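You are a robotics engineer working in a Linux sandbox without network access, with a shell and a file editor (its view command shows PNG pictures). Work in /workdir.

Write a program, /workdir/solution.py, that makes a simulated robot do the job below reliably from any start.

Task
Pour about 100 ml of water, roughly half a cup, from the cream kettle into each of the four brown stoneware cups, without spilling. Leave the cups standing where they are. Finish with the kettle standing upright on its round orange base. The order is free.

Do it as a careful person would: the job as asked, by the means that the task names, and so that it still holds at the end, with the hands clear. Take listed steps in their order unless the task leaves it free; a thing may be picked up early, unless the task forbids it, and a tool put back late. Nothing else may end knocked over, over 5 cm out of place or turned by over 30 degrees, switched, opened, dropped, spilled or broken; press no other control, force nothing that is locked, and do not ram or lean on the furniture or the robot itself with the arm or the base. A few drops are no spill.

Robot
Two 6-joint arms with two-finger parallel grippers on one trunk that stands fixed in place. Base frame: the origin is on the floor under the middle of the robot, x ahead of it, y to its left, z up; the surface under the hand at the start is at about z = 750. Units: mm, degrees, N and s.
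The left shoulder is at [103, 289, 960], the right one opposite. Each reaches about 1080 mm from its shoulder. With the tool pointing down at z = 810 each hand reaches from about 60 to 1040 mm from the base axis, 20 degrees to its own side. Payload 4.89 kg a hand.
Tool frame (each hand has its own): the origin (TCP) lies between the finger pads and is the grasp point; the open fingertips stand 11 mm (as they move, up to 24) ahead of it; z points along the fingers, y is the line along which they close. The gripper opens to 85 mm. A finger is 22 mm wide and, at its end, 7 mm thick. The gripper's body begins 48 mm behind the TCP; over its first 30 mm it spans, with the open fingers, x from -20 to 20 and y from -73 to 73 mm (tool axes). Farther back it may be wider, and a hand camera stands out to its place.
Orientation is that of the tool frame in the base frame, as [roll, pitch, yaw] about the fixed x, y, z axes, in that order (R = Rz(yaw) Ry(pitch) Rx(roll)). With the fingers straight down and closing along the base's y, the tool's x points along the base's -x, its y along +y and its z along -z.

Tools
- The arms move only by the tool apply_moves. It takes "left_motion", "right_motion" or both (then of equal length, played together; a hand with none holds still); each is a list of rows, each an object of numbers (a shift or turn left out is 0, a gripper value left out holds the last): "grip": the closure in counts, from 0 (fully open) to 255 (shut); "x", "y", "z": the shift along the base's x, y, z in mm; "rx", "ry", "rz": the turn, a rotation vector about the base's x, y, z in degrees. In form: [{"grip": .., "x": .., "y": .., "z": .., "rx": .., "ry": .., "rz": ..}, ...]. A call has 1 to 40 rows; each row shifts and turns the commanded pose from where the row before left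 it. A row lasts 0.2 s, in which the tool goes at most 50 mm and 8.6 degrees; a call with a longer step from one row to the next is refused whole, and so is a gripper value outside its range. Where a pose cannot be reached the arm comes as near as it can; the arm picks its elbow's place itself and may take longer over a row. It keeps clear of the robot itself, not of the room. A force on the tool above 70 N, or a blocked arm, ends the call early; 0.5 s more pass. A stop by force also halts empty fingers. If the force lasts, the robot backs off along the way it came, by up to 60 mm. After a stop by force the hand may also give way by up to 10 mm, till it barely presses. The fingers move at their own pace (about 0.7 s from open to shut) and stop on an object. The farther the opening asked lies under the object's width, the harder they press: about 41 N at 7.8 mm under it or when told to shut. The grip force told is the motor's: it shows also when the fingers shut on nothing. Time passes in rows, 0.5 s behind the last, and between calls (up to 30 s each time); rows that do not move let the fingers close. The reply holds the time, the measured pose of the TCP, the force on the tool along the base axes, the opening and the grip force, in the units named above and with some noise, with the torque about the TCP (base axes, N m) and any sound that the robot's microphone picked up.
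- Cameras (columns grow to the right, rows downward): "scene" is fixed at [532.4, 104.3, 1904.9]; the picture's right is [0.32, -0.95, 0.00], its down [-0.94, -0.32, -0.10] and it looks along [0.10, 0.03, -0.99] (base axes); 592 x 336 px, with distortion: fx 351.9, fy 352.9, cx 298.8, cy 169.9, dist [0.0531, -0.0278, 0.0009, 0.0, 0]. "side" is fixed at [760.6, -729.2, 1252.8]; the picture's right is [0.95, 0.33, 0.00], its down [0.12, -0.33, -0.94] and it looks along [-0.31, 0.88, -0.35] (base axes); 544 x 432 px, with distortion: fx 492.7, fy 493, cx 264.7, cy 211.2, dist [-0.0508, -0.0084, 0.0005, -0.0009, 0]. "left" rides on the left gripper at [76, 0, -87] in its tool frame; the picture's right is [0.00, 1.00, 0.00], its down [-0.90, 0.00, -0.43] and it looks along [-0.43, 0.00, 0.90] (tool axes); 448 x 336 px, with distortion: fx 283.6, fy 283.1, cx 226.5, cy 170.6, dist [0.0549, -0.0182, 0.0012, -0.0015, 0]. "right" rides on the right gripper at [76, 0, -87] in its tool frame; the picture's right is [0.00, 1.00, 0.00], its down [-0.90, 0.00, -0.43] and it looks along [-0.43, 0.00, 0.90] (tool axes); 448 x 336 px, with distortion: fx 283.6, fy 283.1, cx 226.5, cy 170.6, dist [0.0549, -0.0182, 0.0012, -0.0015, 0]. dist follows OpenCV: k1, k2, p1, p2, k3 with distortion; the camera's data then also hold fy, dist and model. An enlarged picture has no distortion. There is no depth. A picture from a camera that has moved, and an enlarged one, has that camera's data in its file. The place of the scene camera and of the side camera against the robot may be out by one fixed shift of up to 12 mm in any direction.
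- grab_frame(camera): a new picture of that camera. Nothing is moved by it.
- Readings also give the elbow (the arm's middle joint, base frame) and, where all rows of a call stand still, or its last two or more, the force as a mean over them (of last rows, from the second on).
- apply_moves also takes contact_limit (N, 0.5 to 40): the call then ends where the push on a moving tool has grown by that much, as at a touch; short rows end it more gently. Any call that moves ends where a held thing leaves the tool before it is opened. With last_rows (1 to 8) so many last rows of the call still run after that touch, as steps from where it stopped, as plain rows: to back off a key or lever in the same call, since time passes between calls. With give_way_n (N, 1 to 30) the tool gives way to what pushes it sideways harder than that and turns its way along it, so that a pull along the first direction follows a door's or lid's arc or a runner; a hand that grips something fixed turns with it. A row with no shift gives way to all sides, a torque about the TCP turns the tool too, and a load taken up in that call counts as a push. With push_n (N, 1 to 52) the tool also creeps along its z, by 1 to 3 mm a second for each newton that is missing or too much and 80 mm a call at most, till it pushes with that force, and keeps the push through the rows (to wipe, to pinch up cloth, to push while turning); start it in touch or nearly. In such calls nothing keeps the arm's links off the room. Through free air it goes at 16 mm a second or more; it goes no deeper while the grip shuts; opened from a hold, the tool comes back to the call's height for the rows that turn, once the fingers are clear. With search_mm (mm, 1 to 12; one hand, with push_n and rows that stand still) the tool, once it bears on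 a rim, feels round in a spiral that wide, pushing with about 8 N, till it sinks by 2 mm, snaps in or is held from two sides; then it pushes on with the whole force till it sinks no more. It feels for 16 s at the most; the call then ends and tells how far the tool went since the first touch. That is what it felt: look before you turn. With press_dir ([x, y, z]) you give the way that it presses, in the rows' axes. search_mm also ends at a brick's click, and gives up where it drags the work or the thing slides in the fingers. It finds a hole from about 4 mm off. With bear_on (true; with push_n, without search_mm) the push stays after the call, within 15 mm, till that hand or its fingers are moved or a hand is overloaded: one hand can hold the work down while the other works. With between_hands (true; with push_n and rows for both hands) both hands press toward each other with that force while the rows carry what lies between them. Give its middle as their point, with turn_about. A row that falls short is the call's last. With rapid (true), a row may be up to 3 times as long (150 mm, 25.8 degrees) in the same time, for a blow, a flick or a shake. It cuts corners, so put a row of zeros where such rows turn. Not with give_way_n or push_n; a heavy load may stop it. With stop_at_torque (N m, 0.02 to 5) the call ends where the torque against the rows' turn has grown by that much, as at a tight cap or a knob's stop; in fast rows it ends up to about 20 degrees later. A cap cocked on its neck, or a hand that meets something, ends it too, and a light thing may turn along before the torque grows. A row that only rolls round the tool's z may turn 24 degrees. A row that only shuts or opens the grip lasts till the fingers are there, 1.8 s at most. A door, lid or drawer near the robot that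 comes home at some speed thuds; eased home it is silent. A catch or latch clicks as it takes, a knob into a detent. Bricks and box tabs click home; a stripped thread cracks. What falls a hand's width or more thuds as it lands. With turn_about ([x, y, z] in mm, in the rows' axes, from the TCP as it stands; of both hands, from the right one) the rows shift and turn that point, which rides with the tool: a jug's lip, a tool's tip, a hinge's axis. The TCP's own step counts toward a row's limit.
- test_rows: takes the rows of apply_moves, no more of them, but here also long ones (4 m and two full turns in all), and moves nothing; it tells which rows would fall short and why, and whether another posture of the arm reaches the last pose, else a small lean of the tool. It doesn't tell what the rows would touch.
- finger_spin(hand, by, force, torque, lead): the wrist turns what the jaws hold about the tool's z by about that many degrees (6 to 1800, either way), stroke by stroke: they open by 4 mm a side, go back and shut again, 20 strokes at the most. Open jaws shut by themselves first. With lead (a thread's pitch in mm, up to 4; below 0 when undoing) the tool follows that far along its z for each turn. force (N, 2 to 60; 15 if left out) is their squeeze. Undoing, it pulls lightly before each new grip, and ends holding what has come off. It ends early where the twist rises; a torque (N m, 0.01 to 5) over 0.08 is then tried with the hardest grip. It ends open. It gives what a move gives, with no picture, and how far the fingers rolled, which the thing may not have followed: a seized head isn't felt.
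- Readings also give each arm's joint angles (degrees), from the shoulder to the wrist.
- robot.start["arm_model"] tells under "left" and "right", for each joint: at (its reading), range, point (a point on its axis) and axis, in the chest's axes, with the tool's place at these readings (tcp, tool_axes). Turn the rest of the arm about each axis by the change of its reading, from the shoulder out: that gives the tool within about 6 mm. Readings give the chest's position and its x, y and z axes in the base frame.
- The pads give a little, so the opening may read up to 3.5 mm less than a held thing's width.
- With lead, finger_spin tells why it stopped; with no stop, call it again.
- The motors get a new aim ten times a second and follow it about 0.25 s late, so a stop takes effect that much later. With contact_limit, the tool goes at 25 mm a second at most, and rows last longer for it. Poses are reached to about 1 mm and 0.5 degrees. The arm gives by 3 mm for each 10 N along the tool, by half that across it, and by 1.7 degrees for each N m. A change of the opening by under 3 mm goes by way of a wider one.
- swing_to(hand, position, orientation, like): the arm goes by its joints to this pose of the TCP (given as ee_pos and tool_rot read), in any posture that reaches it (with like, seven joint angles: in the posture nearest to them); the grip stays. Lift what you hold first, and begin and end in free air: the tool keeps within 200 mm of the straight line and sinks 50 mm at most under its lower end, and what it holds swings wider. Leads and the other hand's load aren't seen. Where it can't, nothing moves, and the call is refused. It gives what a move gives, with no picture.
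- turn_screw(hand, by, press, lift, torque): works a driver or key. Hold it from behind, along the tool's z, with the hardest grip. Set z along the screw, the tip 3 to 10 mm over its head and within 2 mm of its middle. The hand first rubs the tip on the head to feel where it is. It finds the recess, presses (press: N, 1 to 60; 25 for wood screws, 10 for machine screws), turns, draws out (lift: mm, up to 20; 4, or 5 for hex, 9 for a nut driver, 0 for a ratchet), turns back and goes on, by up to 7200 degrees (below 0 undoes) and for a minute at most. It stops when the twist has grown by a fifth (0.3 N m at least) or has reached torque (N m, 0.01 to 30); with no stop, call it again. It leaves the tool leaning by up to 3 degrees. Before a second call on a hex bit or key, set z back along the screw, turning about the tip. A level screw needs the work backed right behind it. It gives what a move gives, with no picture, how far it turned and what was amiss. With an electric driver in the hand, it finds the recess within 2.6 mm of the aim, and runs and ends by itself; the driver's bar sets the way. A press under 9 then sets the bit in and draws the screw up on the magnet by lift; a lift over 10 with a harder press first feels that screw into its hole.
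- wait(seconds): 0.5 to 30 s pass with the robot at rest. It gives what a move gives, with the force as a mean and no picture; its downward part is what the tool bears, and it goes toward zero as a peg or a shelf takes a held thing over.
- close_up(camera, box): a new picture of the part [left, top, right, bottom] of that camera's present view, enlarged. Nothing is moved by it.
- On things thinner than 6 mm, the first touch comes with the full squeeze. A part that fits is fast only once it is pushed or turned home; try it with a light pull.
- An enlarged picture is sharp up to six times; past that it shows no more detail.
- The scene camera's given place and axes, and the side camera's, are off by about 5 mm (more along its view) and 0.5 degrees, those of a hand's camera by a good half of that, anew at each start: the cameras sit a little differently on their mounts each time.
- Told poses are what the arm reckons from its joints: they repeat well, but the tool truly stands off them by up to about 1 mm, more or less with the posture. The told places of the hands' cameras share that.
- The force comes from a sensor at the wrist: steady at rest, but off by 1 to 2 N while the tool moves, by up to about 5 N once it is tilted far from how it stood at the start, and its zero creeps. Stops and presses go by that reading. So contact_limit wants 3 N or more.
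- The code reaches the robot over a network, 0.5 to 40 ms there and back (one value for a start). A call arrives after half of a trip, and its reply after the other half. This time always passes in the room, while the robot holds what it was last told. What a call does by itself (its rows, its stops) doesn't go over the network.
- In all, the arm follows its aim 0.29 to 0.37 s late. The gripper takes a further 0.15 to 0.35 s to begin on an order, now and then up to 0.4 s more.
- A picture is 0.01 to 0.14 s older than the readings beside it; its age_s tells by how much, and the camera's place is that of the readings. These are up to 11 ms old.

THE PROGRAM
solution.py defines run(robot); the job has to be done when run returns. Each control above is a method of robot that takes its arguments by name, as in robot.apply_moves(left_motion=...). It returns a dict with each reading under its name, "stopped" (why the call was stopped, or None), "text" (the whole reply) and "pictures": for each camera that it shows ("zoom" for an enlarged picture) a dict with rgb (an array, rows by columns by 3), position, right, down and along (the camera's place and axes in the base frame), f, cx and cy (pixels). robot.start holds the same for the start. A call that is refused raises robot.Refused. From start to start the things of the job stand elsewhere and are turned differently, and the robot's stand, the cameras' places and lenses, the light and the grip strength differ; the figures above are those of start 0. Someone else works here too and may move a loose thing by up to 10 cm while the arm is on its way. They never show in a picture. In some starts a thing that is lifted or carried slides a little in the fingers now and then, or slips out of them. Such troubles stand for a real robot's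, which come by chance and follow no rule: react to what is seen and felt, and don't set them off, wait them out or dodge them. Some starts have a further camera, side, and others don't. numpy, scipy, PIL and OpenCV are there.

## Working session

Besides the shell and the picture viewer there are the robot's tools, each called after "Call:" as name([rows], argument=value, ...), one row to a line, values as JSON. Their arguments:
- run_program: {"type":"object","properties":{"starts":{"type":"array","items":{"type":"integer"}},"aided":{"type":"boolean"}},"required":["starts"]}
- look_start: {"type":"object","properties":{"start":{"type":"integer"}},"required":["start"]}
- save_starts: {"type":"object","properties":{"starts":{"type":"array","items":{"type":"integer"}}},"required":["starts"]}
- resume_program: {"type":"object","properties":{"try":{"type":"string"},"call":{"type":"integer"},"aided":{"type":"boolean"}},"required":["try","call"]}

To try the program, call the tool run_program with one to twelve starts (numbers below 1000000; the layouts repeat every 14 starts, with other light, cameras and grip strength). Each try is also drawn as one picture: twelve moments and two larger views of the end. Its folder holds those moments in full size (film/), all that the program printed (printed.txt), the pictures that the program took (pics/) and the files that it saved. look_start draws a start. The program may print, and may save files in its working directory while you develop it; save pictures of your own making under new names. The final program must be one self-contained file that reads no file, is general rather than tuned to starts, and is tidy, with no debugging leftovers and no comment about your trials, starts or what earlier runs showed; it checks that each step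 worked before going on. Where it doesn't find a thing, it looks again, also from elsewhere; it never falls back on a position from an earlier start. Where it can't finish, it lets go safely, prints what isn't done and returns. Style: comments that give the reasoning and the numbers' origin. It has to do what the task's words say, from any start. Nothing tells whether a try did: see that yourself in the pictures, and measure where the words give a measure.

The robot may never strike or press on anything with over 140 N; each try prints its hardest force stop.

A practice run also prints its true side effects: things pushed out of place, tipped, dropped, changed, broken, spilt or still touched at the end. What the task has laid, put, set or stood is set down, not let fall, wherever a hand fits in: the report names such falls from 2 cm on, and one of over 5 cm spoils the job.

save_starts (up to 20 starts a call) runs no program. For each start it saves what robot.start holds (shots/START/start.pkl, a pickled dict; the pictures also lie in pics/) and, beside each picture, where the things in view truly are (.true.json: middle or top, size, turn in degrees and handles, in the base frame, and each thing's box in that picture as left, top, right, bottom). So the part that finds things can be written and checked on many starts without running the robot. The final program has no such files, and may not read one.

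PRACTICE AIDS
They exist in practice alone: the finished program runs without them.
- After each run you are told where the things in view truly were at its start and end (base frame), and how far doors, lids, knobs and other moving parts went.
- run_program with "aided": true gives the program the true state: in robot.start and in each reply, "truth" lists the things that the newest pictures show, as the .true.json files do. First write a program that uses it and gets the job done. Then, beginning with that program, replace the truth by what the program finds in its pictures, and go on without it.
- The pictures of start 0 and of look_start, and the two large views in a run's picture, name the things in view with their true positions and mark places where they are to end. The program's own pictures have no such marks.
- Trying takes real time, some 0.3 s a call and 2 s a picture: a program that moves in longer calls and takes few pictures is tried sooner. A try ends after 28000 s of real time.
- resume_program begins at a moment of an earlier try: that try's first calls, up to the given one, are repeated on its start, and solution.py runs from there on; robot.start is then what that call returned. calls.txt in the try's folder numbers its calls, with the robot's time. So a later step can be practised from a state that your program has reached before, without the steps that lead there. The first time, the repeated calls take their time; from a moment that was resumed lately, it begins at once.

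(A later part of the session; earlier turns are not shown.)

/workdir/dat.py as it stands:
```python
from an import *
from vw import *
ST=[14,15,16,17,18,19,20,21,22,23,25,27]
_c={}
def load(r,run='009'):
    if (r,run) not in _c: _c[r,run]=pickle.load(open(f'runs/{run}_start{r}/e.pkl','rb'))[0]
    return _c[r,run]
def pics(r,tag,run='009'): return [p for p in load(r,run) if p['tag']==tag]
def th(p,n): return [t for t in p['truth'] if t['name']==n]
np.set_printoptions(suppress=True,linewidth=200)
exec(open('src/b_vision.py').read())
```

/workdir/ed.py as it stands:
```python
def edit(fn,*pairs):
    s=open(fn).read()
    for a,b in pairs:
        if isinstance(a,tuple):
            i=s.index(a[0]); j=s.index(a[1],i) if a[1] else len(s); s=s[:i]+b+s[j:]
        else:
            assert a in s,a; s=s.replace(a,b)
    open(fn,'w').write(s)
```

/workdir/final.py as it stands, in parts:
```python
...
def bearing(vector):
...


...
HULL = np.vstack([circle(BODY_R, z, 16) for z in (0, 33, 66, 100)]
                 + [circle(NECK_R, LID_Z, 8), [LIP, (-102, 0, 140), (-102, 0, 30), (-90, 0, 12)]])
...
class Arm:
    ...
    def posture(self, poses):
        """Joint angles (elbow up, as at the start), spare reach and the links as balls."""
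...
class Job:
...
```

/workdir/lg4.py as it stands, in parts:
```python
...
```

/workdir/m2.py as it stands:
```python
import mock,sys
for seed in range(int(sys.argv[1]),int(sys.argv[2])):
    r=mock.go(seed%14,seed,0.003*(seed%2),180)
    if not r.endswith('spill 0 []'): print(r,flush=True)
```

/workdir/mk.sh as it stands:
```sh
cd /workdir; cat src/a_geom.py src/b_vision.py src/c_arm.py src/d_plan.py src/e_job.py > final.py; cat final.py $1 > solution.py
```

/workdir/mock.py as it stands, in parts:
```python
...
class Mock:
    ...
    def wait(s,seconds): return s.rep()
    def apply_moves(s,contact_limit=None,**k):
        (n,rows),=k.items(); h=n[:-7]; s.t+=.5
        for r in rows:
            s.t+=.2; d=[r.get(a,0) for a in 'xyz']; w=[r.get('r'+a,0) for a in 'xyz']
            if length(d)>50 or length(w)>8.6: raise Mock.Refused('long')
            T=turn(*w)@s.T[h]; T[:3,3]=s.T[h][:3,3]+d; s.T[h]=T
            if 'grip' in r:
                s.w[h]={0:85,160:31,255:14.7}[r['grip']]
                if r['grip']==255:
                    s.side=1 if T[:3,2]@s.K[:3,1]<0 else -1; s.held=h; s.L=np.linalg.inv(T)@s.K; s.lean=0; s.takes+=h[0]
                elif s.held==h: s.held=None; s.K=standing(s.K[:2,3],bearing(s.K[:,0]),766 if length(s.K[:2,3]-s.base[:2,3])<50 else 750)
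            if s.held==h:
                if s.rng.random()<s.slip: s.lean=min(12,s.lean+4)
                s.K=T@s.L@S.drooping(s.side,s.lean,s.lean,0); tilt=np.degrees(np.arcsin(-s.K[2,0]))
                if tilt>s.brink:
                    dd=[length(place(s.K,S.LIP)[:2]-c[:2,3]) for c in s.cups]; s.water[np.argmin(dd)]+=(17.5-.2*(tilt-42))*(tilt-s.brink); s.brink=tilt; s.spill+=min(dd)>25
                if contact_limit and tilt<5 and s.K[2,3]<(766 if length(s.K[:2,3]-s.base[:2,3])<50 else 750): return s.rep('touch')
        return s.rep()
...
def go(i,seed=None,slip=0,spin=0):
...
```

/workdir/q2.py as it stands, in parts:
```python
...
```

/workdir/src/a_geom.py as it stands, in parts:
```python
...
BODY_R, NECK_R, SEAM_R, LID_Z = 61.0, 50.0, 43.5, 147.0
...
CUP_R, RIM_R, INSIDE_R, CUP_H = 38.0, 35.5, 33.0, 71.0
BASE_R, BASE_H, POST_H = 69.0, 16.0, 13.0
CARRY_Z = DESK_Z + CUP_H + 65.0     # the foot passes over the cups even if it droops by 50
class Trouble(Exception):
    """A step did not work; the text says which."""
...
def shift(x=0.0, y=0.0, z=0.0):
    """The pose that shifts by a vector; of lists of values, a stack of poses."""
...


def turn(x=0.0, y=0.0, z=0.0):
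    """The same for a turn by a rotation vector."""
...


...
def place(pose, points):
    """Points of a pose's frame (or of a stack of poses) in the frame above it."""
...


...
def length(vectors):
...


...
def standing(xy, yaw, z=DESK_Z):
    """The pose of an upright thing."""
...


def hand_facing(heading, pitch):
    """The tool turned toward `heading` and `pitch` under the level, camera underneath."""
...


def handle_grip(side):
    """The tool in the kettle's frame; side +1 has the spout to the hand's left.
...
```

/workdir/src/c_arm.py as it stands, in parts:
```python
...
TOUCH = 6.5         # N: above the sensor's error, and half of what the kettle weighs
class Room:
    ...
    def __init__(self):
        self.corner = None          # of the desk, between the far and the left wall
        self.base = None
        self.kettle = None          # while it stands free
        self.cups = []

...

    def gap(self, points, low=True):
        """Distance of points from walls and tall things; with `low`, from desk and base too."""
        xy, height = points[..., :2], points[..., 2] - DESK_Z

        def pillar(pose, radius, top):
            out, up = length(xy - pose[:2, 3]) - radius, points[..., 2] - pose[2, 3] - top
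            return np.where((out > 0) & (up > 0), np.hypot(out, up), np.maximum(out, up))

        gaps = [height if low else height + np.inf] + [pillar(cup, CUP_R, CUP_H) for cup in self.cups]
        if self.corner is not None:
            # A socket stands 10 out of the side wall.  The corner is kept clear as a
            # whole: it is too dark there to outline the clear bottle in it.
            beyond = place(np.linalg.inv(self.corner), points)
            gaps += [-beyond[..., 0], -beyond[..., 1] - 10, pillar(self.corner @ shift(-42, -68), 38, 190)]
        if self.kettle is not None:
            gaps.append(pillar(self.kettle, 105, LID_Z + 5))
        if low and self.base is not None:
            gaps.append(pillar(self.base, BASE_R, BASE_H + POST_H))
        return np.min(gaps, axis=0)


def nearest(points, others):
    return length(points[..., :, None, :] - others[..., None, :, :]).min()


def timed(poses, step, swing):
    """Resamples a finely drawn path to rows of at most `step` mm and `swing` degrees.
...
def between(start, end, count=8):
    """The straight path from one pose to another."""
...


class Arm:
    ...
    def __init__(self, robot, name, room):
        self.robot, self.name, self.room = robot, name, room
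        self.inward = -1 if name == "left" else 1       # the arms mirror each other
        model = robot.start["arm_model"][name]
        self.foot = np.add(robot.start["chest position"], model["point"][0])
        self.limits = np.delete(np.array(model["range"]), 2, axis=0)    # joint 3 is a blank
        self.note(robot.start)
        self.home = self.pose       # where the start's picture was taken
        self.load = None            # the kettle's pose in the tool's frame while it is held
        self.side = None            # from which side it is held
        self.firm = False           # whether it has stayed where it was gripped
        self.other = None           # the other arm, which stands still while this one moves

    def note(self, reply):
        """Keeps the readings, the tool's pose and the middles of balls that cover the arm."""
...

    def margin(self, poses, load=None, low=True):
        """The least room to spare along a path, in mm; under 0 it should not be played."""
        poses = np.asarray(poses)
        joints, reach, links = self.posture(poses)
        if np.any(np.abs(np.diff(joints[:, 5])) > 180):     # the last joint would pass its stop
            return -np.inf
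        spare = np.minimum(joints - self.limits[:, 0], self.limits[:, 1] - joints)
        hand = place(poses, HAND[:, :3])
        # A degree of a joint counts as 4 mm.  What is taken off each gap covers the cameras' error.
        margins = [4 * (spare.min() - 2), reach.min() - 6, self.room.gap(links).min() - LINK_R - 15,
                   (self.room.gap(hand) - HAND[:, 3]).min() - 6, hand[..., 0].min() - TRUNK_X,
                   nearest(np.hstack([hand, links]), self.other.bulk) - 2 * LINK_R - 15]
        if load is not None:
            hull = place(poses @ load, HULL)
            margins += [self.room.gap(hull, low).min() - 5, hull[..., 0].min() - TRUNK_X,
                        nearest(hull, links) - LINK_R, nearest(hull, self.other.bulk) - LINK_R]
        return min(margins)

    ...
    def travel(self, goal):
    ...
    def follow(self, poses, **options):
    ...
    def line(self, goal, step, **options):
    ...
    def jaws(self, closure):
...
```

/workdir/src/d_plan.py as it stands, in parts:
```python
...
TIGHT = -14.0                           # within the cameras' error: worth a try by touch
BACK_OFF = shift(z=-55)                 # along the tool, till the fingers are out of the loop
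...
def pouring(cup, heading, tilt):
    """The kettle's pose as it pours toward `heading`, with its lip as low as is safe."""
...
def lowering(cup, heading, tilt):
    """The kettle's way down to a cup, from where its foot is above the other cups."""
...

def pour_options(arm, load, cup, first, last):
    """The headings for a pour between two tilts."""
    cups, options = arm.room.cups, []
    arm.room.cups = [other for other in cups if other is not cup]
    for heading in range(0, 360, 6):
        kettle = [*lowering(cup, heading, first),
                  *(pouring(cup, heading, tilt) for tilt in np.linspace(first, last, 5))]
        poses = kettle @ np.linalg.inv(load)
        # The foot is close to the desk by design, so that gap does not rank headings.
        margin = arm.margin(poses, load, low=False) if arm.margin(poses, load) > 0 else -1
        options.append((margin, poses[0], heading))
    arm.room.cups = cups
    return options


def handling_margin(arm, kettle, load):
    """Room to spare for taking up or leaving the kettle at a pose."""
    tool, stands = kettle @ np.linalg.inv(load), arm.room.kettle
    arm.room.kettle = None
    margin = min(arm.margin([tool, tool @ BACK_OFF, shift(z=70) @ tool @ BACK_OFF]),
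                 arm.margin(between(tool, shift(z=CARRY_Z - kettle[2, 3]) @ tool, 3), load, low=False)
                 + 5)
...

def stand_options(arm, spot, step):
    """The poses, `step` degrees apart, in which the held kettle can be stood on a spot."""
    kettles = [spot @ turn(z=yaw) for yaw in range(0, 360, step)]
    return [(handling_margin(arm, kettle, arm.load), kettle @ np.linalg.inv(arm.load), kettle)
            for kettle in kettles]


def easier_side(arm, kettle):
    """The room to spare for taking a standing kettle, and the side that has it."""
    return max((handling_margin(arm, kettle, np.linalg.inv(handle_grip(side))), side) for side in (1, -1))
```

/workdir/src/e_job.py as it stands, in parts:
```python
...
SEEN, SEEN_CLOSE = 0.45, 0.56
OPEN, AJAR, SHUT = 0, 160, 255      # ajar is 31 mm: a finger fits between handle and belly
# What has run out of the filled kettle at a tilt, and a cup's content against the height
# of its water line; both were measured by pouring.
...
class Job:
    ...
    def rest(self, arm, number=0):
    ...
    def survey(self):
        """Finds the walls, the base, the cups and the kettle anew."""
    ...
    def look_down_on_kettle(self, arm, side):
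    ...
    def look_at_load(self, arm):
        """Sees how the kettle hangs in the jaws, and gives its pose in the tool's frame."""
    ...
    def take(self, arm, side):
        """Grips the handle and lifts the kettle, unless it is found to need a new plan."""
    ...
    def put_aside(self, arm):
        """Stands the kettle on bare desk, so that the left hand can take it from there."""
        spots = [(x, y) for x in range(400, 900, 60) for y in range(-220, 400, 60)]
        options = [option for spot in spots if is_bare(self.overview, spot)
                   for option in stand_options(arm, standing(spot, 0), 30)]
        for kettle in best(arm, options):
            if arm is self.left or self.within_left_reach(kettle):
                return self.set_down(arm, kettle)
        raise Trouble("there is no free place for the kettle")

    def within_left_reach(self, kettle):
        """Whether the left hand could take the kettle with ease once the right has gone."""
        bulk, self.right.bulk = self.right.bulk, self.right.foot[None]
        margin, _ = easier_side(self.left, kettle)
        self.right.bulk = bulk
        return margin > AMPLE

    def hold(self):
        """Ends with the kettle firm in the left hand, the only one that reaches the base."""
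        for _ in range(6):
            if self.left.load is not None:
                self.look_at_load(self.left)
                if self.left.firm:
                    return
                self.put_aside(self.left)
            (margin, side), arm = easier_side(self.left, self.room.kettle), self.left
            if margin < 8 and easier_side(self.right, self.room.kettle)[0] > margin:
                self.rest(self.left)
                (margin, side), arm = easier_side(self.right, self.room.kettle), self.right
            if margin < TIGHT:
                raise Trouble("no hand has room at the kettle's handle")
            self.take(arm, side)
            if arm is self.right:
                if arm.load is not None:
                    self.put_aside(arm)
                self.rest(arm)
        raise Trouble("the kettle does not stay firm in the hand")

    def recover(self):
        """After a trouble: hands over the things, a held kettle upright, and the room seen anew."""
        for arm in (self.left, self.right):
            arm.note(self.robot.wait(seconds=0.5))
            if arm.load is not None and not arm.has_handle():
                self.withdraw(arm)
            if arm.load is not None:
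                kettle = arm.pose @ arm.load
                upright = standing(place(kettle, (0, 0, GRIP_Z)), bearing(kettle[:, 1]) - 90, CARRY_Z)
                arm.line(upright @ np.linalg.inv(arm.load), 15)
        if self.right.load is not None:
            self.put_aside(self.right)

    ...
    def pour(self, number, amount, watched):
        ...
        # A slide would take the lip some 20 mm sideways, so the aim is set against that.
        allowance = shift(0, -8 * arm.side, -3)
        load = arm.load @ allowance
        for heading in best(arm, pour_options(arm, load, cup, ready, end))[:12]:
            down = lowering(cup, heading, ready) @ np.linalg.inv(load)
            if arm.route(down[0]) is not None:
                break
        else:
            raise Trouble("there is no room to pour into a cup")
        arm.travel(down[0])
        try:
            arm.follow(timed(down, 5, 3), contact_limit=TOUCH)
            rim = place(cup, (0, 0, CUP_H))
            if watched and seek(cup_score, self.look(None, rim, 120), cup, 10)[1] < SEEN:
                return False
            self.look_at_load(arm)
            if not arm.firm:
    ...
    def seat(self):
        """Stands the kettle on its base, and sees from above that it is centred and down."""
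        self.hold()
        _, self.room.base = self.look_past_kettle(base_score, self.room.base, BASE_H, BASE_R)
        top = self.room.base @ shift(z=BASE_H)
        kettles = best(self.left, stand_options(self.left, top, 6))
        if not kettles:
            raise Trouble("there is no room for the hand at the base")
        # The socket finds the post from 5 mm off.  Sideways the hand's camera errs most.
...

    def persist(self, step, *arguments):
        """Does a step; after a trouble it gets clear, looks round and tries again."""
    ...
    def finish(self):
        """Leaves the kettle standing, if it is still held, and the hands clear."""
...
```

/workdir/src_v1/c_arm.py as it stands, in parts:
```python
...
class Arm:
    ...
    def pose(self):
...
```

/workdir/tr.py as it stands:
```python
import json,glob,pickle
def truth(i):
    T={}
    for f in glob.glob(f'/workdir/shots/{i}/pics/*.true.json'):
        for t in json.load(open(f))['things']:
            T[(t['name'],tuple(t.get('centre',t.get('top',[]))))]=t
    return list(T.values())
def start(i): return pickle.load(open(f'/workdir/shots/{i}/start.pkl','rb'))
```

```bash
cd /workdir && cat > e5.py <<'E'
from ed import edit
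edit('src/c_arm.py',
(('    def gap(self','def nearest'),'''    def gap(self, points, but=()):
        """The distance of points from desk, walls and things, but for those that are listed."""
        def pillar(pose, radius, top):
            out, up = length(points[..., :2] - pose[:2, 3]) - radius, points[..., 2] - pose[2, 3] - top
            return np.where((out > 0) & (up > 0), np.hypot(out, up), np.maximum(out, up))

        things = [(self.desk, np.inf, 0), (self.base, BASE_R, BASE_H + POST_H),
                  (self.kettle, 105, LID_Z + 5), *((cup, CUP_R, CUP_H) for cup in self.cups)]
        gaps = [pillar(*thing) for thing in things if all(thing[0] is not out for out in (None, *but))]
        if self.corner is not None:
            # A socket stands 10 out of the side wall.  The corner is kept clear as a
            # whole: it is too dark there to outline the clear bottle in it.
            beyond = place(np.linalg.inv(self.corner), points)
            gaps += [-beyond[..., 0], -beyond[..., 1] - 10, pillar(self.corner @ shift(-42, -68), 38, 190)]
        return np.min(gaps, axis=0)


'''),
('''        self.corner = None          #''','''        self.desk = standing((0, 0), 0)
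        self.corner = None          #'''),
('load=None, low=True):','load=None, but=()):'),
('self.room.gap(links)','self.room.gap(links, but)'),('self.room.gap(hand)','self.room.gap(hand, but)'),('self.room.gap(hull, low)','self.room.gap(hull, but)'))
edit('src/d_plan.py',
(('def pour_options','def stand_options'),'''def pour_options(arm, load, cup, first, last):
    """The headings for a pour between two tilts."""
    options = []
    for heading in range(0, 360, 6):
        kettle = [*lowering(cup, heading, first),
                  *(pouring(cup, heading, tilt) for tilt in np.linspace(first, last, 5))]
        poses = kettle @ np.linalg.inv(load)
        if arm.margin(poses, load, [cup]) > 0:
            # The foot is close to the desk by design, so that gap does not rank headings.
            options.append((arm.margin(poses, load, [cup, arm.room.desk, arm.room.base]), poses[0], heading))
    return options


def handling_margin(arm, kettle, load):
    """Room to spare for taking up or leaving the kettle at a pose."""
    tool, but = kettle @ np.linalg.inv(load), [arm.room.kettle, arm.room.desk, arm.room.base]
    return min(arm.margin([tool, tool @ BACK_OFF, shift(z=70) @ tool @ BACK_OFF], but=but),
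               arm.margin(between(tool, shift(z=CARRY_Z - kettle[2, 3]) @ tool, 3), load, but) + 5)


'''),
(('def easier_side',None),'''def easier_side(arm, kettle):
    """The room to spare for taking a standing kettle, and the side that has it."""
    return max((handling_margin(arm, kettle, np.linalg.inv(handle_grip(side))), side) for side in arm.sides)


def swinging(kettle, angle):
    """The hand's way as it turns a standing kettle by a pinch on the handle's upper bend.

    It leans over the lid, camera on top, so that it needs little room beyond the handle.
    """
    return (kettle @ turn(z=np.linspace(0, angle, 15)) @ shift(-86, 0, 132)
            @ hand_facing(180, 60) @ turn(z=180))


def swing_margin(arm, kettle, angle):
    """Room to spare for that turn, and for either hand to take the kettle after it."""
    return min(arm.margin(swinging(kettle, angle), but=[arm.room.kettle]),
               max(easier_side(hand, kettle @ turn(z=angle))[0] for hand in (arm, arm.other)))


'''))
edit('src/c_arm.py',('''        self.firm = False ''','''        self.sides = (1, -1)        # from which sides it may be taken
        self.firm = False '''))
edit('src/e_job.py',
('''OPEN, AJAR, SHUT = 0, 160, 255      # ajar is 31 mm: a finger fits between handle and belly
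''','''# Half open is 43 mm, for the handle's width; ajar is 31, so that a finger fits behind the bar.
OPEN, HALF_OPEN, AJAR, SHUT = 0, 128, 160, 255
'''),
('''            if arm is self.left or self.within_left_reach(kettle):''','''            if (arm is self.left and arm.side in arm.sides) or self.within_left_reach(kettle):'''),
('''self.right.bulk, self.right.foot[None]
''','''self.right.bulk, self.right.bulk[:1]    # its shoulder stays
'''),
(('    def hold(self)','    def recover'),'''    def swing_round(self):
        """Turns the kettle where it stands, since no hand has room beside its handle."""
        arm, angle = max(itertools.product((self.left, self.right), (-70, 70)),
                         key=lambda way: swing_margin(way[0], self.room.kettle, way[1]))
        self.rest(arm.other)
        arm.jaws(HALF_OPEN)
        kettle = self.look_down_on_kettle(arm, arm.inward)
        if swing_margin(arm, kettle, angle) < TIGHT:
            raise Trouble("no hand has room at the kettle's handle")
        poses, clear = swinging(kettle, angle), shift(z=-80)
        arm.travel(poses[0] @ clear)
        try:
            arm.line(poses[0], 5, contact_limit=TOUCH)
            arm.jaws(SHUT)
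            arm.follow(timed(poses, 5, 3), contact_limit=20)    # twice the desk's friction
        finally:
            arm.jaws(HALF_OPEN)
            arm.line(arm.pose @ clear, 10)
        self.room.kettle = kettle @ turn(z=angle)               # the next look checks this
        self.rest(self.right)

    def hold(self):
        """Ends with the kettle firm in the left hand, the only one that reaches the base."""
        for _ in range(6):
            if self.left.load is not None:
                self.look_at_load(self.left)
                if self.left.firm and self.left.side in self.left.sides:
                    return
                self.put_aside(self.left)
            (margin, side), arm = easier_side(self.left, self.room.kettle), self.left
            if margin < 8:
                self.rest(self.left)
                if easier_side(self.right, self.room.kettle)[0] > margin:
                    (margin, side), arm = easier_side(self.right, self.room.kettle), self.right
            if margin < TIGHT:
                self.swing_round()
                continue
            self.take(arm, side)
            if arm is self.right:
                if arm.load is not None:
                    self.put_aside(arm)
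                self.rest(arm)
        raise Trouble("the kettle does not stay firm in the hand")

'''),
('''            raise Trouble("there is no room to pour into a cup")''','''            arm.sides = (-arm.side,)
            raise Trouble("there is no room to pour with the hand on this side of the handle")'''),
('''            raise Trouble("there is no room for the hand at the base")''','''            self.left.sides = (-self.left.side,)
            raise Trouble("there is no room at the base with the hand on this side of the handle")'''))
edit('mock.py',("{0:85,160:31,255:14.7}","{0:85,128:43,160:31,255:14.7}"),
("if contact_limit and tilt<5 and s.K[2,3]<(766 if length(s.K[:2,3]-s.base[:2,3])<50 else 750)","if contact_limit and tilt<5 and s.K[2,3]<(765 if length(s.K[:2,3]-s.base[:2,3])<50 else 749)"))
E
python3 e5.py && sh mk.sh src/x_spy.py && python3 mock.py | cut -c1-120; export OMP_NUM_THREADS=1; (python3 m2.py 0 100 & python3 m2.py 100 200; wait); python3 -c "
import mock
for s in (10,110,124): print(mock.go(s%14,s,0,180))"
```

```text
0 None K [ 550. -191.] 10 sim 187 pics 44 cpu 1 l [101. 102.  96.  93.] spill 0 []
1 None K [ 516. -106.] -77 sim 229 pics 46 cpu 2 ll [ 93. 102. 101.  96.] spill 0 []
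2 None K [ 644. -113.] 1 sim 190 pics 45 cpu 1 l [102. 101.  93.  96.] spill 0 []
3 None K [574.  16.] -23 sim 189 pics 43 cpu 1 l [101. 102.  93.  96.] spill 0 []
4 None K [488. -44.] 33 sim 185 pics 43 cpu 1 l [101. 102.  96.  93.] spill 0 []
5 None K [719. -98.] 44 sim 232 pics 49 cpu 2 ll [101. 102.  96.  93.] spill 0 []
6 None K [641. -28.] 13 sim 189 pics 44 cpu 1 l [102. 101.  93.  96.] spill 0 []
7 None K [573. -74.] 170 sim 224 pics 48 cpu 2 ll [102.  93. 101.  96.] spill 0 []
8 None K [692. -96.] 147 sim 186 pics 43 cpu 1 l [101. 102.  96.  93.] spill 0 []
9 None K [ 738. -140.] 156 sim 187 pics 42 cpu 1 l [101. 102.  96.  93.] spill 0 []
10 None K [ 875. -169.] 32 sim 188 pics 43 cpu 1 l [102. 101.  93.  96.] spill 0 []
11 None K [ 533. -218.] -2 sim 279 pics 53 cpu 2 lll [101. 102.  96.  93.] spill 0 []
12 None K [ 877. -117.] 146 sim 228 pics 46 cpu 2 rl [102. 101.  93.  96.] spill 0 []
13 None K [771. -16.] -177 sim 187 pics 44 cpu 1 l [102. 101.  96.  93.] spill 0 []
6 104 K [713. -59.] 98 sim 237 pics 58 cpu 2 ll [102. 101.  93.  96.] spill 0 ['Trouble: there is no room to pour with the hand on this side of the handle']
10 10 K [ 840. -187.] 5 sim 433 pics 290 cpu 3  [0 0 0 0] spill 0 ['Not done: the kettle is not on its base.', "Trouble: no hand has room at the kettle's handle"]
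12 110 K [ 941. -102.] -9 sim 448 pics 290 cpu 3  [0 0 0 0] spill 0 ['Not done: the kettle is not on its base.', "Trouble: no hand has room at the kettle's handle"]
6 118 K [734.  -6.] 24 sim 237 pics 58 cpu 2 ll [102. 101.  93.  96.] spill 0 ['Trouble: there is no room to pour with the hand on this side of the handle']
6 34 K [732. -25.] 7 sim 575 pics 150 cpu 6 lllllllll [ 74. 103.  95.  95.] spill 0 ['Trouble: there is no room to pour with the hand on this side of the handle']
1 155 K [466. -34.] 179 sim 274 pics 58 cpu 4 lll [ 93. 102. 101.  96.] spill 0 ['Trouble: there is no room to pour with the hand on this side of the handle']
12 68 K [ 791. -139.] 13 sim 237 pics 56 cpu 3 ll [102. 101.  93.  96.] spill 0 ['Trouble: there is no room to pour with the hand on this side of the handle']
2 170 K [ 714. -181.] -150 sim 239 pics 60 cpu 2 ll [102. 101.  93.  96.] spill 0 ['Trouble: there is no room to pour with the hand on this side of the handle']
10 10 K [ 840. -187.] 5 sim 433 pics 290 cpu 5  [0 0 0 0] spill 0 ['Not done: the kettle is not on its base.', "Trouble: no hand has room at the kettle's handle"]
12 110 K [ 941. -102.] -9 sim 448 pics 290 cpu 4  [0 0 0 0] spill 0 ['Not done: the kettle is not on its base.', "Trouble: no hand has room at the kettle's handle"]
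12 124 K [ 937. -177.] 30 sim 219 pics 44 cpu 2 rl [102. 101.  93.  96.] spill 0 []
```

```bash
cd /workdir && cat > b6.py <<'E'
import mock,numpy as np
from final import *
rng=np.random.default_rng(0); N=0
for i in (4,6,10,12,13):
    m=mock.Mock(i); j=Job(m); j.room.cups=m.cups; j.room.base=m.base; j.room.corner=m.corner; j.room.kettle=m.K
    j.rest(j.right); j.rest(j.left); j.room.kettle=None; n=0
    while n<250:
        K=standing((rng.uniform(480,920),rng.uniform(-220,20)),rng.uniform(0,360))
        if j.room.gap(place(K,HULL),[j.room.desk]).min()<15: continue
        n+=1; g=max(easier_side(j.left,K)[0],easier_side(j.right,K)[0])
        if g<-14:
            o=[]
            for pitch,fl in ((60,180),(70,180),(65,0),(70,0)):
                P=shift(-86,0,132)@hand_facing(180,pitch)@turn(z=fl)
                o.append(max((round(max(-999,min(a.margin(K@turn(z=np.linspace(0,t,9))@P),max(easier_side(b,K@turn(z=t))[0] for b in (j.left,j.right))))),a.name[0],t) for a in (j.left,j.right) for t in (-70,70)))
            P=(K@shift(-86,0,132)@hand_facing(180,60)@turn(z=180))[None]
            print(i,K[:2,3].round(),round(bearing(-K[:,0])),round(g),o,j.right.posture(P)[0].round()[0,3:],j.left.posture(P)[0].round()[0,3:])
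print(j.right.limits,j.left.limits)
E
python3 b6.py
```

```text
4 [ 862. -144.] 3 -46 [(-3, 'r', -70), (-18, 'r', -70), (21, 'r', 70), (14, 'r', 70)] [ 143.   94. -174.] [ 110.  105. -152.]
4 [859.  -6.] 4 -23 [(8, 'r', -70), (-14, 'r', -70), (21, 'r', 70), (5, 'r', -70)] [ 132.   98. -166.] [ 129.  102. -159.]
4 [ 856. -188.] 6 -53 [(-25, 'r', -70), (-25, 'r', -70), (28, 'r', 70), (21, 'r', 70)] [ 146.   90. -179.] [ 109.  108. -147.]
6 [879. -39.] -2 -21 [(2, 'r', -70), (1, 'r', -70), (17, 'r', 70), (1, 'r', -70)] [ 131.   99. -164.] [ 117.  100. -162.]
6 [ 850. -151.] 8 -19 [(-21, 'r', -70), (-21, 'r', -70), (83, 'r', 70), (69, 'r', 70)] [ 145.   91. -178.] [ 109.  107. -147.]
6 [918. -63.] -14 -21 [(-32, 'r', -70), (-25, 'r', -70), (-16, 'r', 70), (-25, 'r', -70)] [ 120.  104. -154.] [ 114.   94. -173.]
10 [ 872. -166.] -4 -36 [(-6, 'r', -70), (-27, 'r', -70), (12, 'r', 70), (5, 'r', 70)] [ 142.   96. -169.] [ 112.  102. -158.]
10 [859.   1.] -6 -21 [(7, 'l', 70), (-14, 'r', -70), (18, 'l', -70), (2, 'r', -70)] [ 129.  103. -157.] [ 132.   97. -168.]
12 [ 888. -122.] 13 -36 [(-22, 'r', 70), (-21, 'r', 70), (37, 'r', 70), (23, 'r', 70)] [138.  89. 178.] [ 108.  109. -144.]
12 [ 919. -138.] 6 -77 [(-14, 'r', -70), (-24, 'r', -70), (15, 'r', 70), (0, 'r', 70)] [ 133.   92. -176.] [ 110.  105. -151.]
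12 [ 888. -203.] 30 -16 [(42, 'r', 70), (23, 'r', 70), (51, 'r', 70), (48, 'r', 70)] [139.  78. 157.] [  99.  116. -122.]
12 [ 917. -199.] 10 -95 [(-13, 'r', 70), (-21, 'r', 70), (17, 'r', 70), (11, 'r', 70)] [137.  88. 176.] [ 108.  109. -144.]
13 [ 851. -129.] 4 -34 [(-2, 'r', -70), (-7, 'r', -70), (33, 'r', 70), (25, 'r', 70)] [ 143.   94. -173.] [ 110.  105. -152.]
13 [862.   2.] 13 -15 [(-7, 'r', -70), (-14, 'l', 70), (16, 'l', -70), (1, 'l', 70)] [ 132.   93. -175.] [ 127.  106. -150.]
13 [ 884. -194.] 29 -16 [(-5, 'r', 70), (-24, 'r', 70), (4, 'r', 70), (0, 'r', 70)] [140.  79. 160.] [ 100.  116. -124.]
13 [ 879. -187.] -17 -28 [(-9, 'r', -70), (-30, 'r', -70), (5, 'r', -70), (0, 'r', -70)] [ 139.  102. -159.] [ 114.   96. -169.]
13 [ 873. -133.] 10 -37 [(-24, 'r', -70), (-29, 'r', -70), (11, 'r', 70), (5, 'r', 70)] [ 141.   91. -179.] [ 109.  108. -147.]
[[-170.  170.]
 [ -95.  112.]
 [   2.  164.]
 [ -66.  273.]
 [-170.  170.]
 [-175.  175.]] [[-170.  170.]
 [ -95.  112.]
 [   2.  164.]
 [ -66.  273.]
 [-170.  170.]
 [-175.  175.]]
```

```bash
cd /workdir && cat > e6.py <<'E'
from ed import edit
edit('src/d_plan.py',
(('    It leans over the lid','def swing_margin'),'''    It leans over the kettle, away from the wall, till its camera is 25 mm above the lid.
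    """
    return kettle @ turn(z=np.linspace(0, angle, 15)) @ shift(-86, 0, 132) @ hand_facing(180, 65)


'''))
E
python3 e6.py; cat src/x_spy.py > src/x_force.py; cat >> src/x_force.py <<'E'

def _run(robot):
    j=Job(robot); j.recover(); j.survey(); kt=lambda:[(t['centre'],t['yaw'],t['tilt']) for t in j.left.reply['truth'] if t['name']=='electric kettle']
    print('before',kt()); print(j.persist(j.swing_round)); j.left.note(robot.wait(seconds=.5)); print('swung',kt(),round(bearing(-j.room.kettle[:,0])))
    print(j.persist(j.hold),j.left.side)
    j.left.sides=(-j.left.side,); print(j.persist(j.hold),j.left.side)
    sd=j.set_down; n=[0]; a=robot.start['left_ee_pos'][0]
    def bad(arm,k,*m):
        if m and not n[0]: n[0]=1; return sd(arm,k,((11*np.cos(a),11*np.sin(a)),))
        return sd(arm,k,*m)
    j.set_down=bad; print('dir',np.cos(a).round(1),np.sin(a).round(1)); print(j.persist(j.seat)); j.finish()
E
sh mk.sh src/x_force.py
```

```text
(no output)
```

Call:
run_program(starts=[24,19,28,38], aided=true)

```text
start 24: the program ran to its end; ended at 202 s after 107 calls; force stops 0; side effects: none; picture: runs/016_start24/film.png
truly, at the start (base frame, mm): electric kettle middle [889.0, -160.0, 824.0], turned 32.0 degrees; stoneware cup middle [825.0, 197.0, 785.0], turned 93.0 degrees; stoneware cup middle [724.0, 334.0, 785.0], turned -8.0 degrees; stoneware cup middle [584.0, 92.0, 785.0], turned -120.0 degrees; stoneware cup middle [467.0, 260.0, 785.0], turned -127.0 degrees; kettle base top [812.0, 505.0, 766.0], turned -90.0 degrees; mobile phone middle [563.0, 429.0, 755.0], turned -84.0 degrees; teaspoon middle [532.0, -578.0, 757.0], turned -2.0 degrees; tea bag middle [497.0, -660.0, 760.0]; tea bag middle [560.0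, -658.0, 760.0]; earbud case lid middle [682.0, 496.0, 770.0], turned to -0.0 degrees (shut 0.0, open 100.0); bamboo dish middle [560.0, -658.0, 757.0], turned -89.0 degrees; earbud case middle [682.0, 496.0, 757.0], turned -66.0 degrees; tea bag middle [623.0, -656.0, 760.0]
truly, at the end (base frame, mm): electric kettle middle [824.0, 497.0, 840.0], turned -33.0 degrees; stoneware cup middle [825.0, 197.0, 785.0], turned 93.0 degrees; stoneware cup middle [724.0, 334.0, 785.0], turned -8.0 degrees; stoneware cup middle [584.0, 92.0, 785.0], turned -120.0 degrees; stoneware cup middle [467.0, 260.0, 785.0], turned -127.0 degrees; kettle base top [812.0, 505.0, 766.0], turned -90.0 degrees; desk light switch rocker middle [80.0, 585.0, 1143.0], turned to 7.0 degrees (shut -7.0, open 7.0); mobile phone middle [563.0, 429.0, 755.0], turned -84.0 degrees; tea bag middle [497.0, -660.0, 760.0]; teaspoon middle [532.0, -578.0, 757.0], turned -2.0 degrees; tea bag middle [560.0, -658.0, 760.0]; bamboo dish middle [560.0, -658.0, 757.0], turned -89.0 degrees
truly, parts that move: earbud case lid turns from 0 (shut) to 100 (open) degrees: -0 at the start, -0 to -0 on the way, -0 at the end; desk light switch rocker turns from -7 (shut) to 7 (open) degrees: 7 at the start, 7 to 7 on the way, 7 at the end; kettle lid turns from 0 (shut) to 80 (open) degrees: 0 at the start, 0 to 0 on the way, 0 at the end; kettle lid button slides from 0 (shut) to 3 (open) mm: -0 at the start, -0 to -0 on the way, -0 at the end; kettle switch turns from 0 (shut) to 14 (open) degrees: 0 at the start, 0 to 0 on the way, 0 at the end
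before [([889.0, -160.0, 824.0], 32.0, 0)]
True
swung [([871.0, -155.0, 824.0], 102.0, 0)] 103
True -1
True 1
dir 0.8 0.5
Trouble: the kettle is not seated on its base
True

start 19: the program ran to its end; ended at 245 s after 123 calls; force stops 0; side effects: none; picture: runs/016_start19/film.png
truly, at the start (base frame, mm): electric kettle middle [731.0, -87.0, 824.0], turned 44.0 degrees; stoneware cup middle [791.0, 155.0, 785.0], turned 127.0 degrees; stoneware cup middle [966.0, 98.0, 785.0], turned -177.0 degrees; stoneware cup middle [527.0, 110.0, 785.0], turned -14.0 degrees; stoneware cup middle [671.0, 84.0, 785.0], turned -111.0 degrees; kettle base top [834.0, 367.0, 766.0], turned -173.0 degrees; kettle lid middle [719.0, -98.0, 896.0], turned to 0.0 degrees (shut 0.0, open 80.0); kettle lid button middle [772.0, -48.0, 898.0], slid to -0.0 (shut 0.0, open 3.0); kettle switch middle [776.0, -44.0, 765.0], turned to -0.0 degrees (shut 0.0, open 14.0); mobile phone middle [613.0, 429.0, 755.0], turned -84.0 degrees
truly, at the end (base frame, mm): electric kettle middle [849.0, 365.0, 840.0], turned -16.0 degrees; stoneware cup middle [791.0, 155.0, 785.0], turned 127.0 degrees; stoneware cup middle [966.0, 98.0, 785.0], turned -177.0 degrees; stoneware cup middle [527.0, 110.0, 785.0], turned -14.0 degrees; stoneware cup middle [671.0, 84.0, 785.0], turned -111.0 degrees; kettle base top [834.0, 367.0, 766.0], turned -173.0 degrees; desk light switch rocker middle [130.0, 585.0, 1143.0], turned to 7.0 degrees (shut -7.0, open 7.0); mobile phone middle [613.0, 429.0, 755.0], turned -84.0 degrees; tea bag middle [547.0, -660.0, 760.0]; teaspoon middle [582.0, -578.0, 757.0], turned -2.0 degrees
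truly, parts that move: kettle lid turns from 0 (shut) to 80 (open) degrees: 0 at the start, 0 to 0 on the way, 0 at the end; kettle lid button slides from 0 (shut) to 3 (open) mm: -0 at the start, -0 to -0 on the way, -0 at the end; kettle switch turns from 0 (shut) to 14 (open) degrees: -0 at the start, -0 to -0 on the way, 0 at the end; desk light switch rocker turns from -7 (shut) to 7 (open) degrees: 7 at the start, 7 to 7 on the way, 7 at the end; earbud case lid turns from 0 (shut) to 100 (open) degrees: -0 at the start, -0 to -0 on the way, -0 at the end
before [([731.0, -87.0, 824.0], 44.0, 0)]
True
swung [([733.0, -105.0, 824.0], -24.0, 0)] -25
True -1
True 1
dir 0.9 -0.4
Trouble: the kettle is not seated on its base
True

start 28: the program ran to its end; ended at 147 s after 74 calls; force stops 0; side effects: none; picture: runs/016_start28/film.png
truly, at the start (base frame, mm): electric kettle middle [566.0, -188.0, 824.0], turned 10.0 degrees; stoneware cup middle [715.0, 204.0, 785.0], turned -91.0 degrees; stoneware cup middle [816.0, 315.0, 785.0], turned -66.0 degrees; stoneware cup middle [590.0, 323.0, 785.0], turned -14.0 degrees; stoneware cup middle [601.0, 118.0, 785.0], turned 138.0 degrees; kettle base top [812.0, 505.0, 766.0], turned -90.0 degrees; kettle lid middle [550.0, -191.0, 896.0], turned to 0.0 degrees (shut 0.0, open 80.0); kettle lid button middle [621.0, -178.0, 898.0], slid to -0.0 (shut 0.0, open 3.0); mobile phone middle [563.0, 429.0, 755.0], turned -84.0 degrees; kettle switch middle [627.0, -177.0, 765.0], turned to -0.0 degrees (shut 0.0, open 14.0); earbud case lid middle [682.0, 496.0, 770.0], turned to -0.0 degrees (shut 0.0, open 100.0); earbud case middle [682.0, 496.0, 757.0], turned -66.0 degrees; lipstick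 middle [725.0, 503.0, 755.0], turned -74.0 degrees; kettle cord middle [744.0, 565.0, 753.0]; desk light switch rocker middle [80.0, 584.0, 1143.0], turned to 7.0 degrees (shut -7.0, open 7.0)
truly, at the end (base frame, mm): electric kettle middle [823.0, 492.0, 840.0], turned -51.0 degrees; stoneware cup middle [715.0, 204.0, 785.0], turned -91.0 degrees; stoneware cup middle [816.0, 315.0, 785.0], turned -66.0 degrees; stoneware cup middle [590.0, 323.0, 785.0], turned -14.0 degrees; stoneware cup middle [601.0, 118.0, 785.0], turned 138.0 degrees; kettle base top [811.0, 504.0, 766.0], turned -89.0 degrees; desk light switch rocker middle [80.0, 584.0, 1143.0], turned to 7.0 degrees (shut -7.0, open 7.0); mobile phone middle [563.0, 429.0, 755.0], turned -84.0 degrees; tea bag middle [497.0, -660.0, 760.0]; teaspoon middle [532.0, -578.0, 757.0], turned -2.0 degrees; tea bag middle [560.0, -658.0, 760.0]; bamboo dish middle [560.0, -658.0, 757.0], turned -89.0 degrees
truly, parts that move: kettle lid turns from 0 (shut) to 80 (open) degrees: 0 at the start, 0 to 0 on the way, 0 at the end; kettle lid button slides from 0 (shut) to 3 (open) mm: -0 at the start, -0 to -0 on the way, -0 at the end; kettle switch turns from 0 (shut) to 14 (open) degrees: -0 at the start, -0 to -0 on the way, 0 at the end; earbud case lid turns from 0 (shut) to 100 (open) degrees: -0 at the start, -0 to -0 on the way, -0 at the end; desk light switch rocker turns from -7 (shut) to 7 (open) degrees: 7 at the start, 7 to 7 on the way, 7 at the end
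before [([566.0, -188.0, 824.0], 10.0, 0)]
True
swung [([550.0, -175.0, 824.0], 77.0, 0)] 79
True -1
True 1
dir -0.6 0.8
True

start 38: the program ran to its end; ended at 257 s after 156 calls; force stops 0; side effects: kettle tipped; spilled 478 ml or g; something was spilt; picture: runs/016_start38/film.png
truly, at the start (base frame, mm): electric kettle middle [889.0, -161.0, 824.0], turned 32.0 degrees; stoneware cup middle [825.0, 197.0, 785.0], turned 93.0 degrees; stoneware cup middle [724.0, 334.0, 785.0], turned -8.0 degrees; stoneware cup middle [584.0, 92.0, 785.0], turned -120.0 degrees; stoneware cup middle [467.0, 260.0, 785.0], turned -127.0 degrees; kettle base top [812.0, 505.0, 766.0], turned -90.0 degrees; kettle lid middle [875.0, -169.0, 896.0], turned to 0.0 degrees (shut 0.0, open 80.0); mobile phone middle [563.0, 429.0, 755.0], turned -84.0 degrees; kettle lid button middle [937.0, -131.0, 898.0], slid to -0.0 (shut 0.0, open 3.0); earbud case lid middle [682.0, 496.0, 770.0], turned to -0.0 degrees (shut 0.0, open 100.0); earbud case middle [682.0, 496.0, 757.0], turned -66.0 degrees; lipstick middle [725.0, 503.0, 755.0], turned -74.0 degrees; cleaning cloth middle [645.0, -411.0, 755.0], its own corners [[497.0, -362.0, 751.0], [633.0, -545.0, 751.0], [775.0, -464.0, 775.0], [644.0, -292.0, 773.0]], 66% lying open
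truly, at the end (base frame, mm): electric kettle middle [898.0, 493.0, 836.0], turned 1.0 degrees; stoneware cup middle [825.0, 197.0, 785.0], turned 93.0 degrees; stoneware cup middle [724.0, 334.0, 785.0], turned -8.0 degrees; stoneware cup middle [584.0, 92.0, 785.0], turned -120.0 degrees; stoneware cup middle [467.0, 260.0, 785.0], turned -127.0 degrees; kettle base top [803.0, 503.0, 767.0], turned -89.0 degrees; desk light switch rocker middle [80.0, 584.0, 1143.0], turned to 7.0 degrees (shut -7.0, open 7.0); mobile phone middle [563.0, 429.0, 755.0], turned -84.0 degrees; tea bag middle [497.0, -660.0, 760.0]; teaspoon middle [532.0, -578.0, 757.0], turned -2.0 degrees; tea bag middle [560.0, -658.0, 760.0]; bamboo dish middle [560.0, -658.0, 757.0], turned -89.0 degrees
truly, parts that move: kettle lid turns from 0 (shut) to 80 (open) degrees: 0 at the start, 0 to 0 on the way, 0 at the end; kettle lid button slides from 0 (shut) to 3 (open) mm: -0 at the start, -0 to -0 on the way, -0 at the end; earbud case lid turns from 0 (shut) to 100 (open) degrees: -0 at the start, -0 to -0 on the way, -0 at the end; desk light switch rocker turns from -7 (shut) to 7 (open) degrees: 7 at the start, 7 to 7 on the way, 7 at the end; kettle switch turns from 0 (shut) to 14 (open) degrees: -0 at the start, -0 to -0 on the way, -0 at the end
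before [([889.0, -161.0, 824.0], 32.0, 0)]
True
swung [([870.0, -154.0, 824.0], 101.0, 0)] 102
True -1
True 1
dir 0.7 -0.7
Trouble: the kettle is not standing where it was
Trouble: the kettle is not standing where it was
Trouble: stopped in row 13 (left hand): the held thing left the tool; the commanded pose is now the measured one
Trouble: not found: kettle
False
```

```bash
cd /workdir && python3 q2.py 016 38 58 125 2>&1 | cut -c1-170; python3 lg4.py 016 38 58 125 | cut -c1-170
```

```text
      est [ 1.  -4.5  1.8  0.5]
59 touch_down 124 F -14.2 w 14.7 44.9 foot [809.4 516.7 883.1] tilt [-0.2 -0.6] inhand [ 0.   3.3 -1.5] [1.4 0.9 2.1] 
60 touch_down 131 F -11.1 w 14.7 44.6 foot [808.3 516.3 775.6] tilt [ 0. -0.] inhand [ 0.7  2.9 -1.4] [1.6 0.9 2.1] STOP
61 set_down 133 F -14.2 w 14.7 44.2 foot [809.5 516.4 792.7] tilt [-0.4 -0.1] inhand [ 0.1  3.3 -1.1] [1.6 0.7 2.1] 
      est [ 1.5 -5.   2.2  0.5]
63 touch_down 134 F -14.5 w 14.7 44.7 foot [809.3 516.6 792.6] tilt [-0.6 -0.8] inhand [ 0.3  3.1 -1.2] [1.5 0.9 2. ] 
64 touch_down 137 F -10.6 w 14.7 44.6 foot [809.5 517.  775.9] tilt [ 0.1 -0.9] inhand [ 0.3  3.2 -1.3] [1.6 0.8 2.2] STOP
65 withdraw 139 F -1.2 w 31.1 0.1 foot [810.9 517.1 774.1] tilt [-5.4  6.1] inhand [ 8.4 -3.   5.5] [ 8.6  5.9 -2.7] 
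66 withdraw 142 F -0.9 w 31.1 0.0 foot [811.2 517.2 774.1] tilt [-5.3  6.1] inhand [  8.  -44.5 -30. ] [ 8.6  5.8 -3.5] 
67 withdraw 143 F -0.8 w 31.1 0.1 foot [811.2 517.2 774.1] tilt [-5.3  6.1] inhand [  7.3 -41.4 -99.8] [ 8.6  5.7 -3.5] 
68 look_down_ 145 F -0.9 w 31.1 0.0 foot [811.2 517.2 774.1] tilt [-5.3  6.1] inhand [ -64.2 -126.7 -125.5] [-13.6   4.1  -6.5] 
72 rest 149 F -0.9 w 31.1 0.1 foot [811.2 517.2 774.1] tilt [-5.3  6.1] inhand [ -63.9 -126.8 -125.1] [-13.7   4.1  -6.6] 
73 rest 152 F 0.1 w 31.1 0.0 foot [811.9 517.1 773.6] tilt [-5.6  5.6] inhand [ 147.4 -487.3  271.2] [-43.4  30.7  46.6] 
82 take 155 F -0.1 w 31.1 0.0 foot [811.9 517.1 773.6] tilt [-5.6  5.6] inhand [ 146.4 -486.8  272. ] [-43.5  30.7  46.5] 
83 look_down_ 158 F -0.9 w 31.1 0.1 foot [811.2 517.2 774.1] tilt [-5.3  6.1] inhand [ -65.1 -126.5 -124.3] [-13.7   4.   -6.6] 
87 rest 162 F -1.4 w 31.1 0.1 foot [811.2 517.2 774.1] tilt [-5.3  6.1] inhand [ -64.8 -126.3 -124.5] [-13.6   4.   -6.5] 
88 rest 165 F -0.4 w 31.1 0.0 foot [811.9 517.1 773.6] tilt [-5.6  5.6] inhand [ 143.4 -487.6  271.5] [-43.5  30.2  46.3] 
97 take 168 F 0.1 w 31.1 0.1 foot [811.9 517.1 773.6] tilt [-5.6  5.6] inhand [ 148.2 -486.2  271.5] [-43.5  30.5  46.7] 
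98 look_down_ 171 F -0.9 w 31.1 0.0 foot [811.2 517.2 774.1] tilt [-5.3  6.1] inhand [ -64.3 -126.2 -125.1] [-13.7   3.9  -6.9] 
100 take 173 F -0.8 w 31.1 0.0 foot [811.2 517.2 774.1] tilt [-5.3  6.1] inhand [ -20.8  -47.3 -108.1] [-0.9 -1.1  1.1] 
101 take 177 F -0.4 w 31.1 0.1 foot [811.2 517.2 774.1] tilt [-5.3  6.1] inhand [ -0.7 -48.3 -37.4] [-0.9 -1.1  1.1] 
103 take 181 F -0.1 w 31.1 0.0 foot [811.2 517.2 774.1] tilt [-5.3  6.1] inhand [ 1.3 -1.  -2.3] [-1.1 -1.   1.5] 
104 take 183 F 1.3 w 14.7 45.0 foot [811.6 516.8 774.1] tilt [-5.5  6.1] inhand [ 0.4 -1.  -2.2] [-1.   0.1  1.1] 
105 take 186 F -0.5 w 0.0 32.5 foot [901.9 431.9 815.4] tilt [-49.2  28.5] inhand [ 14.1 -81.7 -75.1] [40.6 61.6 -8.4] STOP
107 withdraw 188 F -0.5 w 31.8 0.1 foot [901.9 431.9 815.4] tilt [-49.2  28.6] inhand [ 14.2 -81.8 -75.3] [40.6 61.6 -8.2] 
108 withdraw 191 F -0.7 w 31.8 0.1 foot [902.2 431.7 815.2] tilt [-49.2  28.5] inhand [  13.9 -123.6 -111.5] [40.5 61.5 -8.3] 
109 withdraw 192 F -1.5 w 31.8 0.2 foot [902.3 431.8 815.1] tilt [-49.1  28.6] inhand [  21.4 -132.4 -180. ] [40.5 61.4 -8.1] 
111 rest 195 F -0.9 w 31.8 0.1 foot [902.3 431.7 815.1] tilt [-49.1  28.6] inhand [  21.6 -132.2 -180.3] [40.4 61.4 -8.1] 
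112 rest 198 F -0.1 w 31.8 0.0 foot [916.1 426.2 806.4] tilt [-47.9  28.7] inhand [ 192.6 -499.3  318.2] [-32.5  92.    6.9] 
122 rest 211 F 0.1 w 31.8 0.1 foot [916.1 426.2 806.4] tilt [-47.9  28.7] inhand [ 621.6 -473.7  289.9] [-32.6  92.1   6.8] 
58    touch_down look_at_load #21 handle [ 1.  -4.5  1.8  0.5] 0.76 yaw 150
60 131 touch_down [887.6, 464.6, 882.8] [178.5, 51.6, -124.4] F [-0.2, 1.2, -11.1] 14.7 44.6 [ -2  52   0  77 164 131  42] STOP
62    touch_down look_at_load #22 handle [ 1.5 -5.   2.2  0.5] 0.74 yaw 149
64 137 touch_down [887.9, 464.3, 882.9] [178.4, 52.4, -124.6] F [0.3, 1.2, -10.6] 14.7 44.6 [ -1  52   0  77 165 131  41] STOP
69    seat look_down_on_kettle #23 lid [808.9 512.1] 0.38 lid [808.9 512.1] 0.44 heading [808.9 512.1] 0.41 yaw 144
81    tour look_at_desk #31 corner [993.  597.5] 0.84 cup [579.8  92.2] 0.78 cup [718.5 335.5] 0.76 cup [820.2 199. ] 0.76 cup [461.5 260.2] 0.74
84    take look_down_on_kettle #32 lid [808.9 512.1] 0.38 lid [808.9 512.1] 0.40 heading [808.9 512.1] 0.50 yaw 143
96    tour look_at_desk #40 corner [993.  597.5] 0.84 cup [579.5  92.2] 0.78 cup [718.5 335.5] 0.76 cup [820.2 199. ] 0.76 cup [461.5 260.5] 0.74
99    take look_down_on_kettle #41 lid [808.9 512.1] 0.36 lid [808.6 512.3] 0.46 heading [808.6 512.3] 0.42 yaw 142
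102    hold take #42 handle [ 0.5 -5. ] 0.60 yaw 142
105 186 take [881.8, 471.3, 995.3] [-171.3, 42.6, -121.9] F [0.5, 0.7, -0.5] 0.0 32.5 [ -6  39   0  78 153 116  41] STOP
120    tour look_at_desk #50 corner [993.5 599.2] 0.87 base [797.  503.8] 0.73 lid [787.  560.5] 0.18 heading [787.  560.5] 0.17 yaw 96 cup [718.8 335.2] 0.83 cup [820.2 
121    survey tour #51 lid [678.  510.2] 0.15 heading [678.  510.2] 0.05 yaw 55 cup [716.8 334.2] 0.69 cup [463.5 260.5] 0.64 cup [578.8  95.2] 0.64 cup [647.2 340. ] 0.3
```

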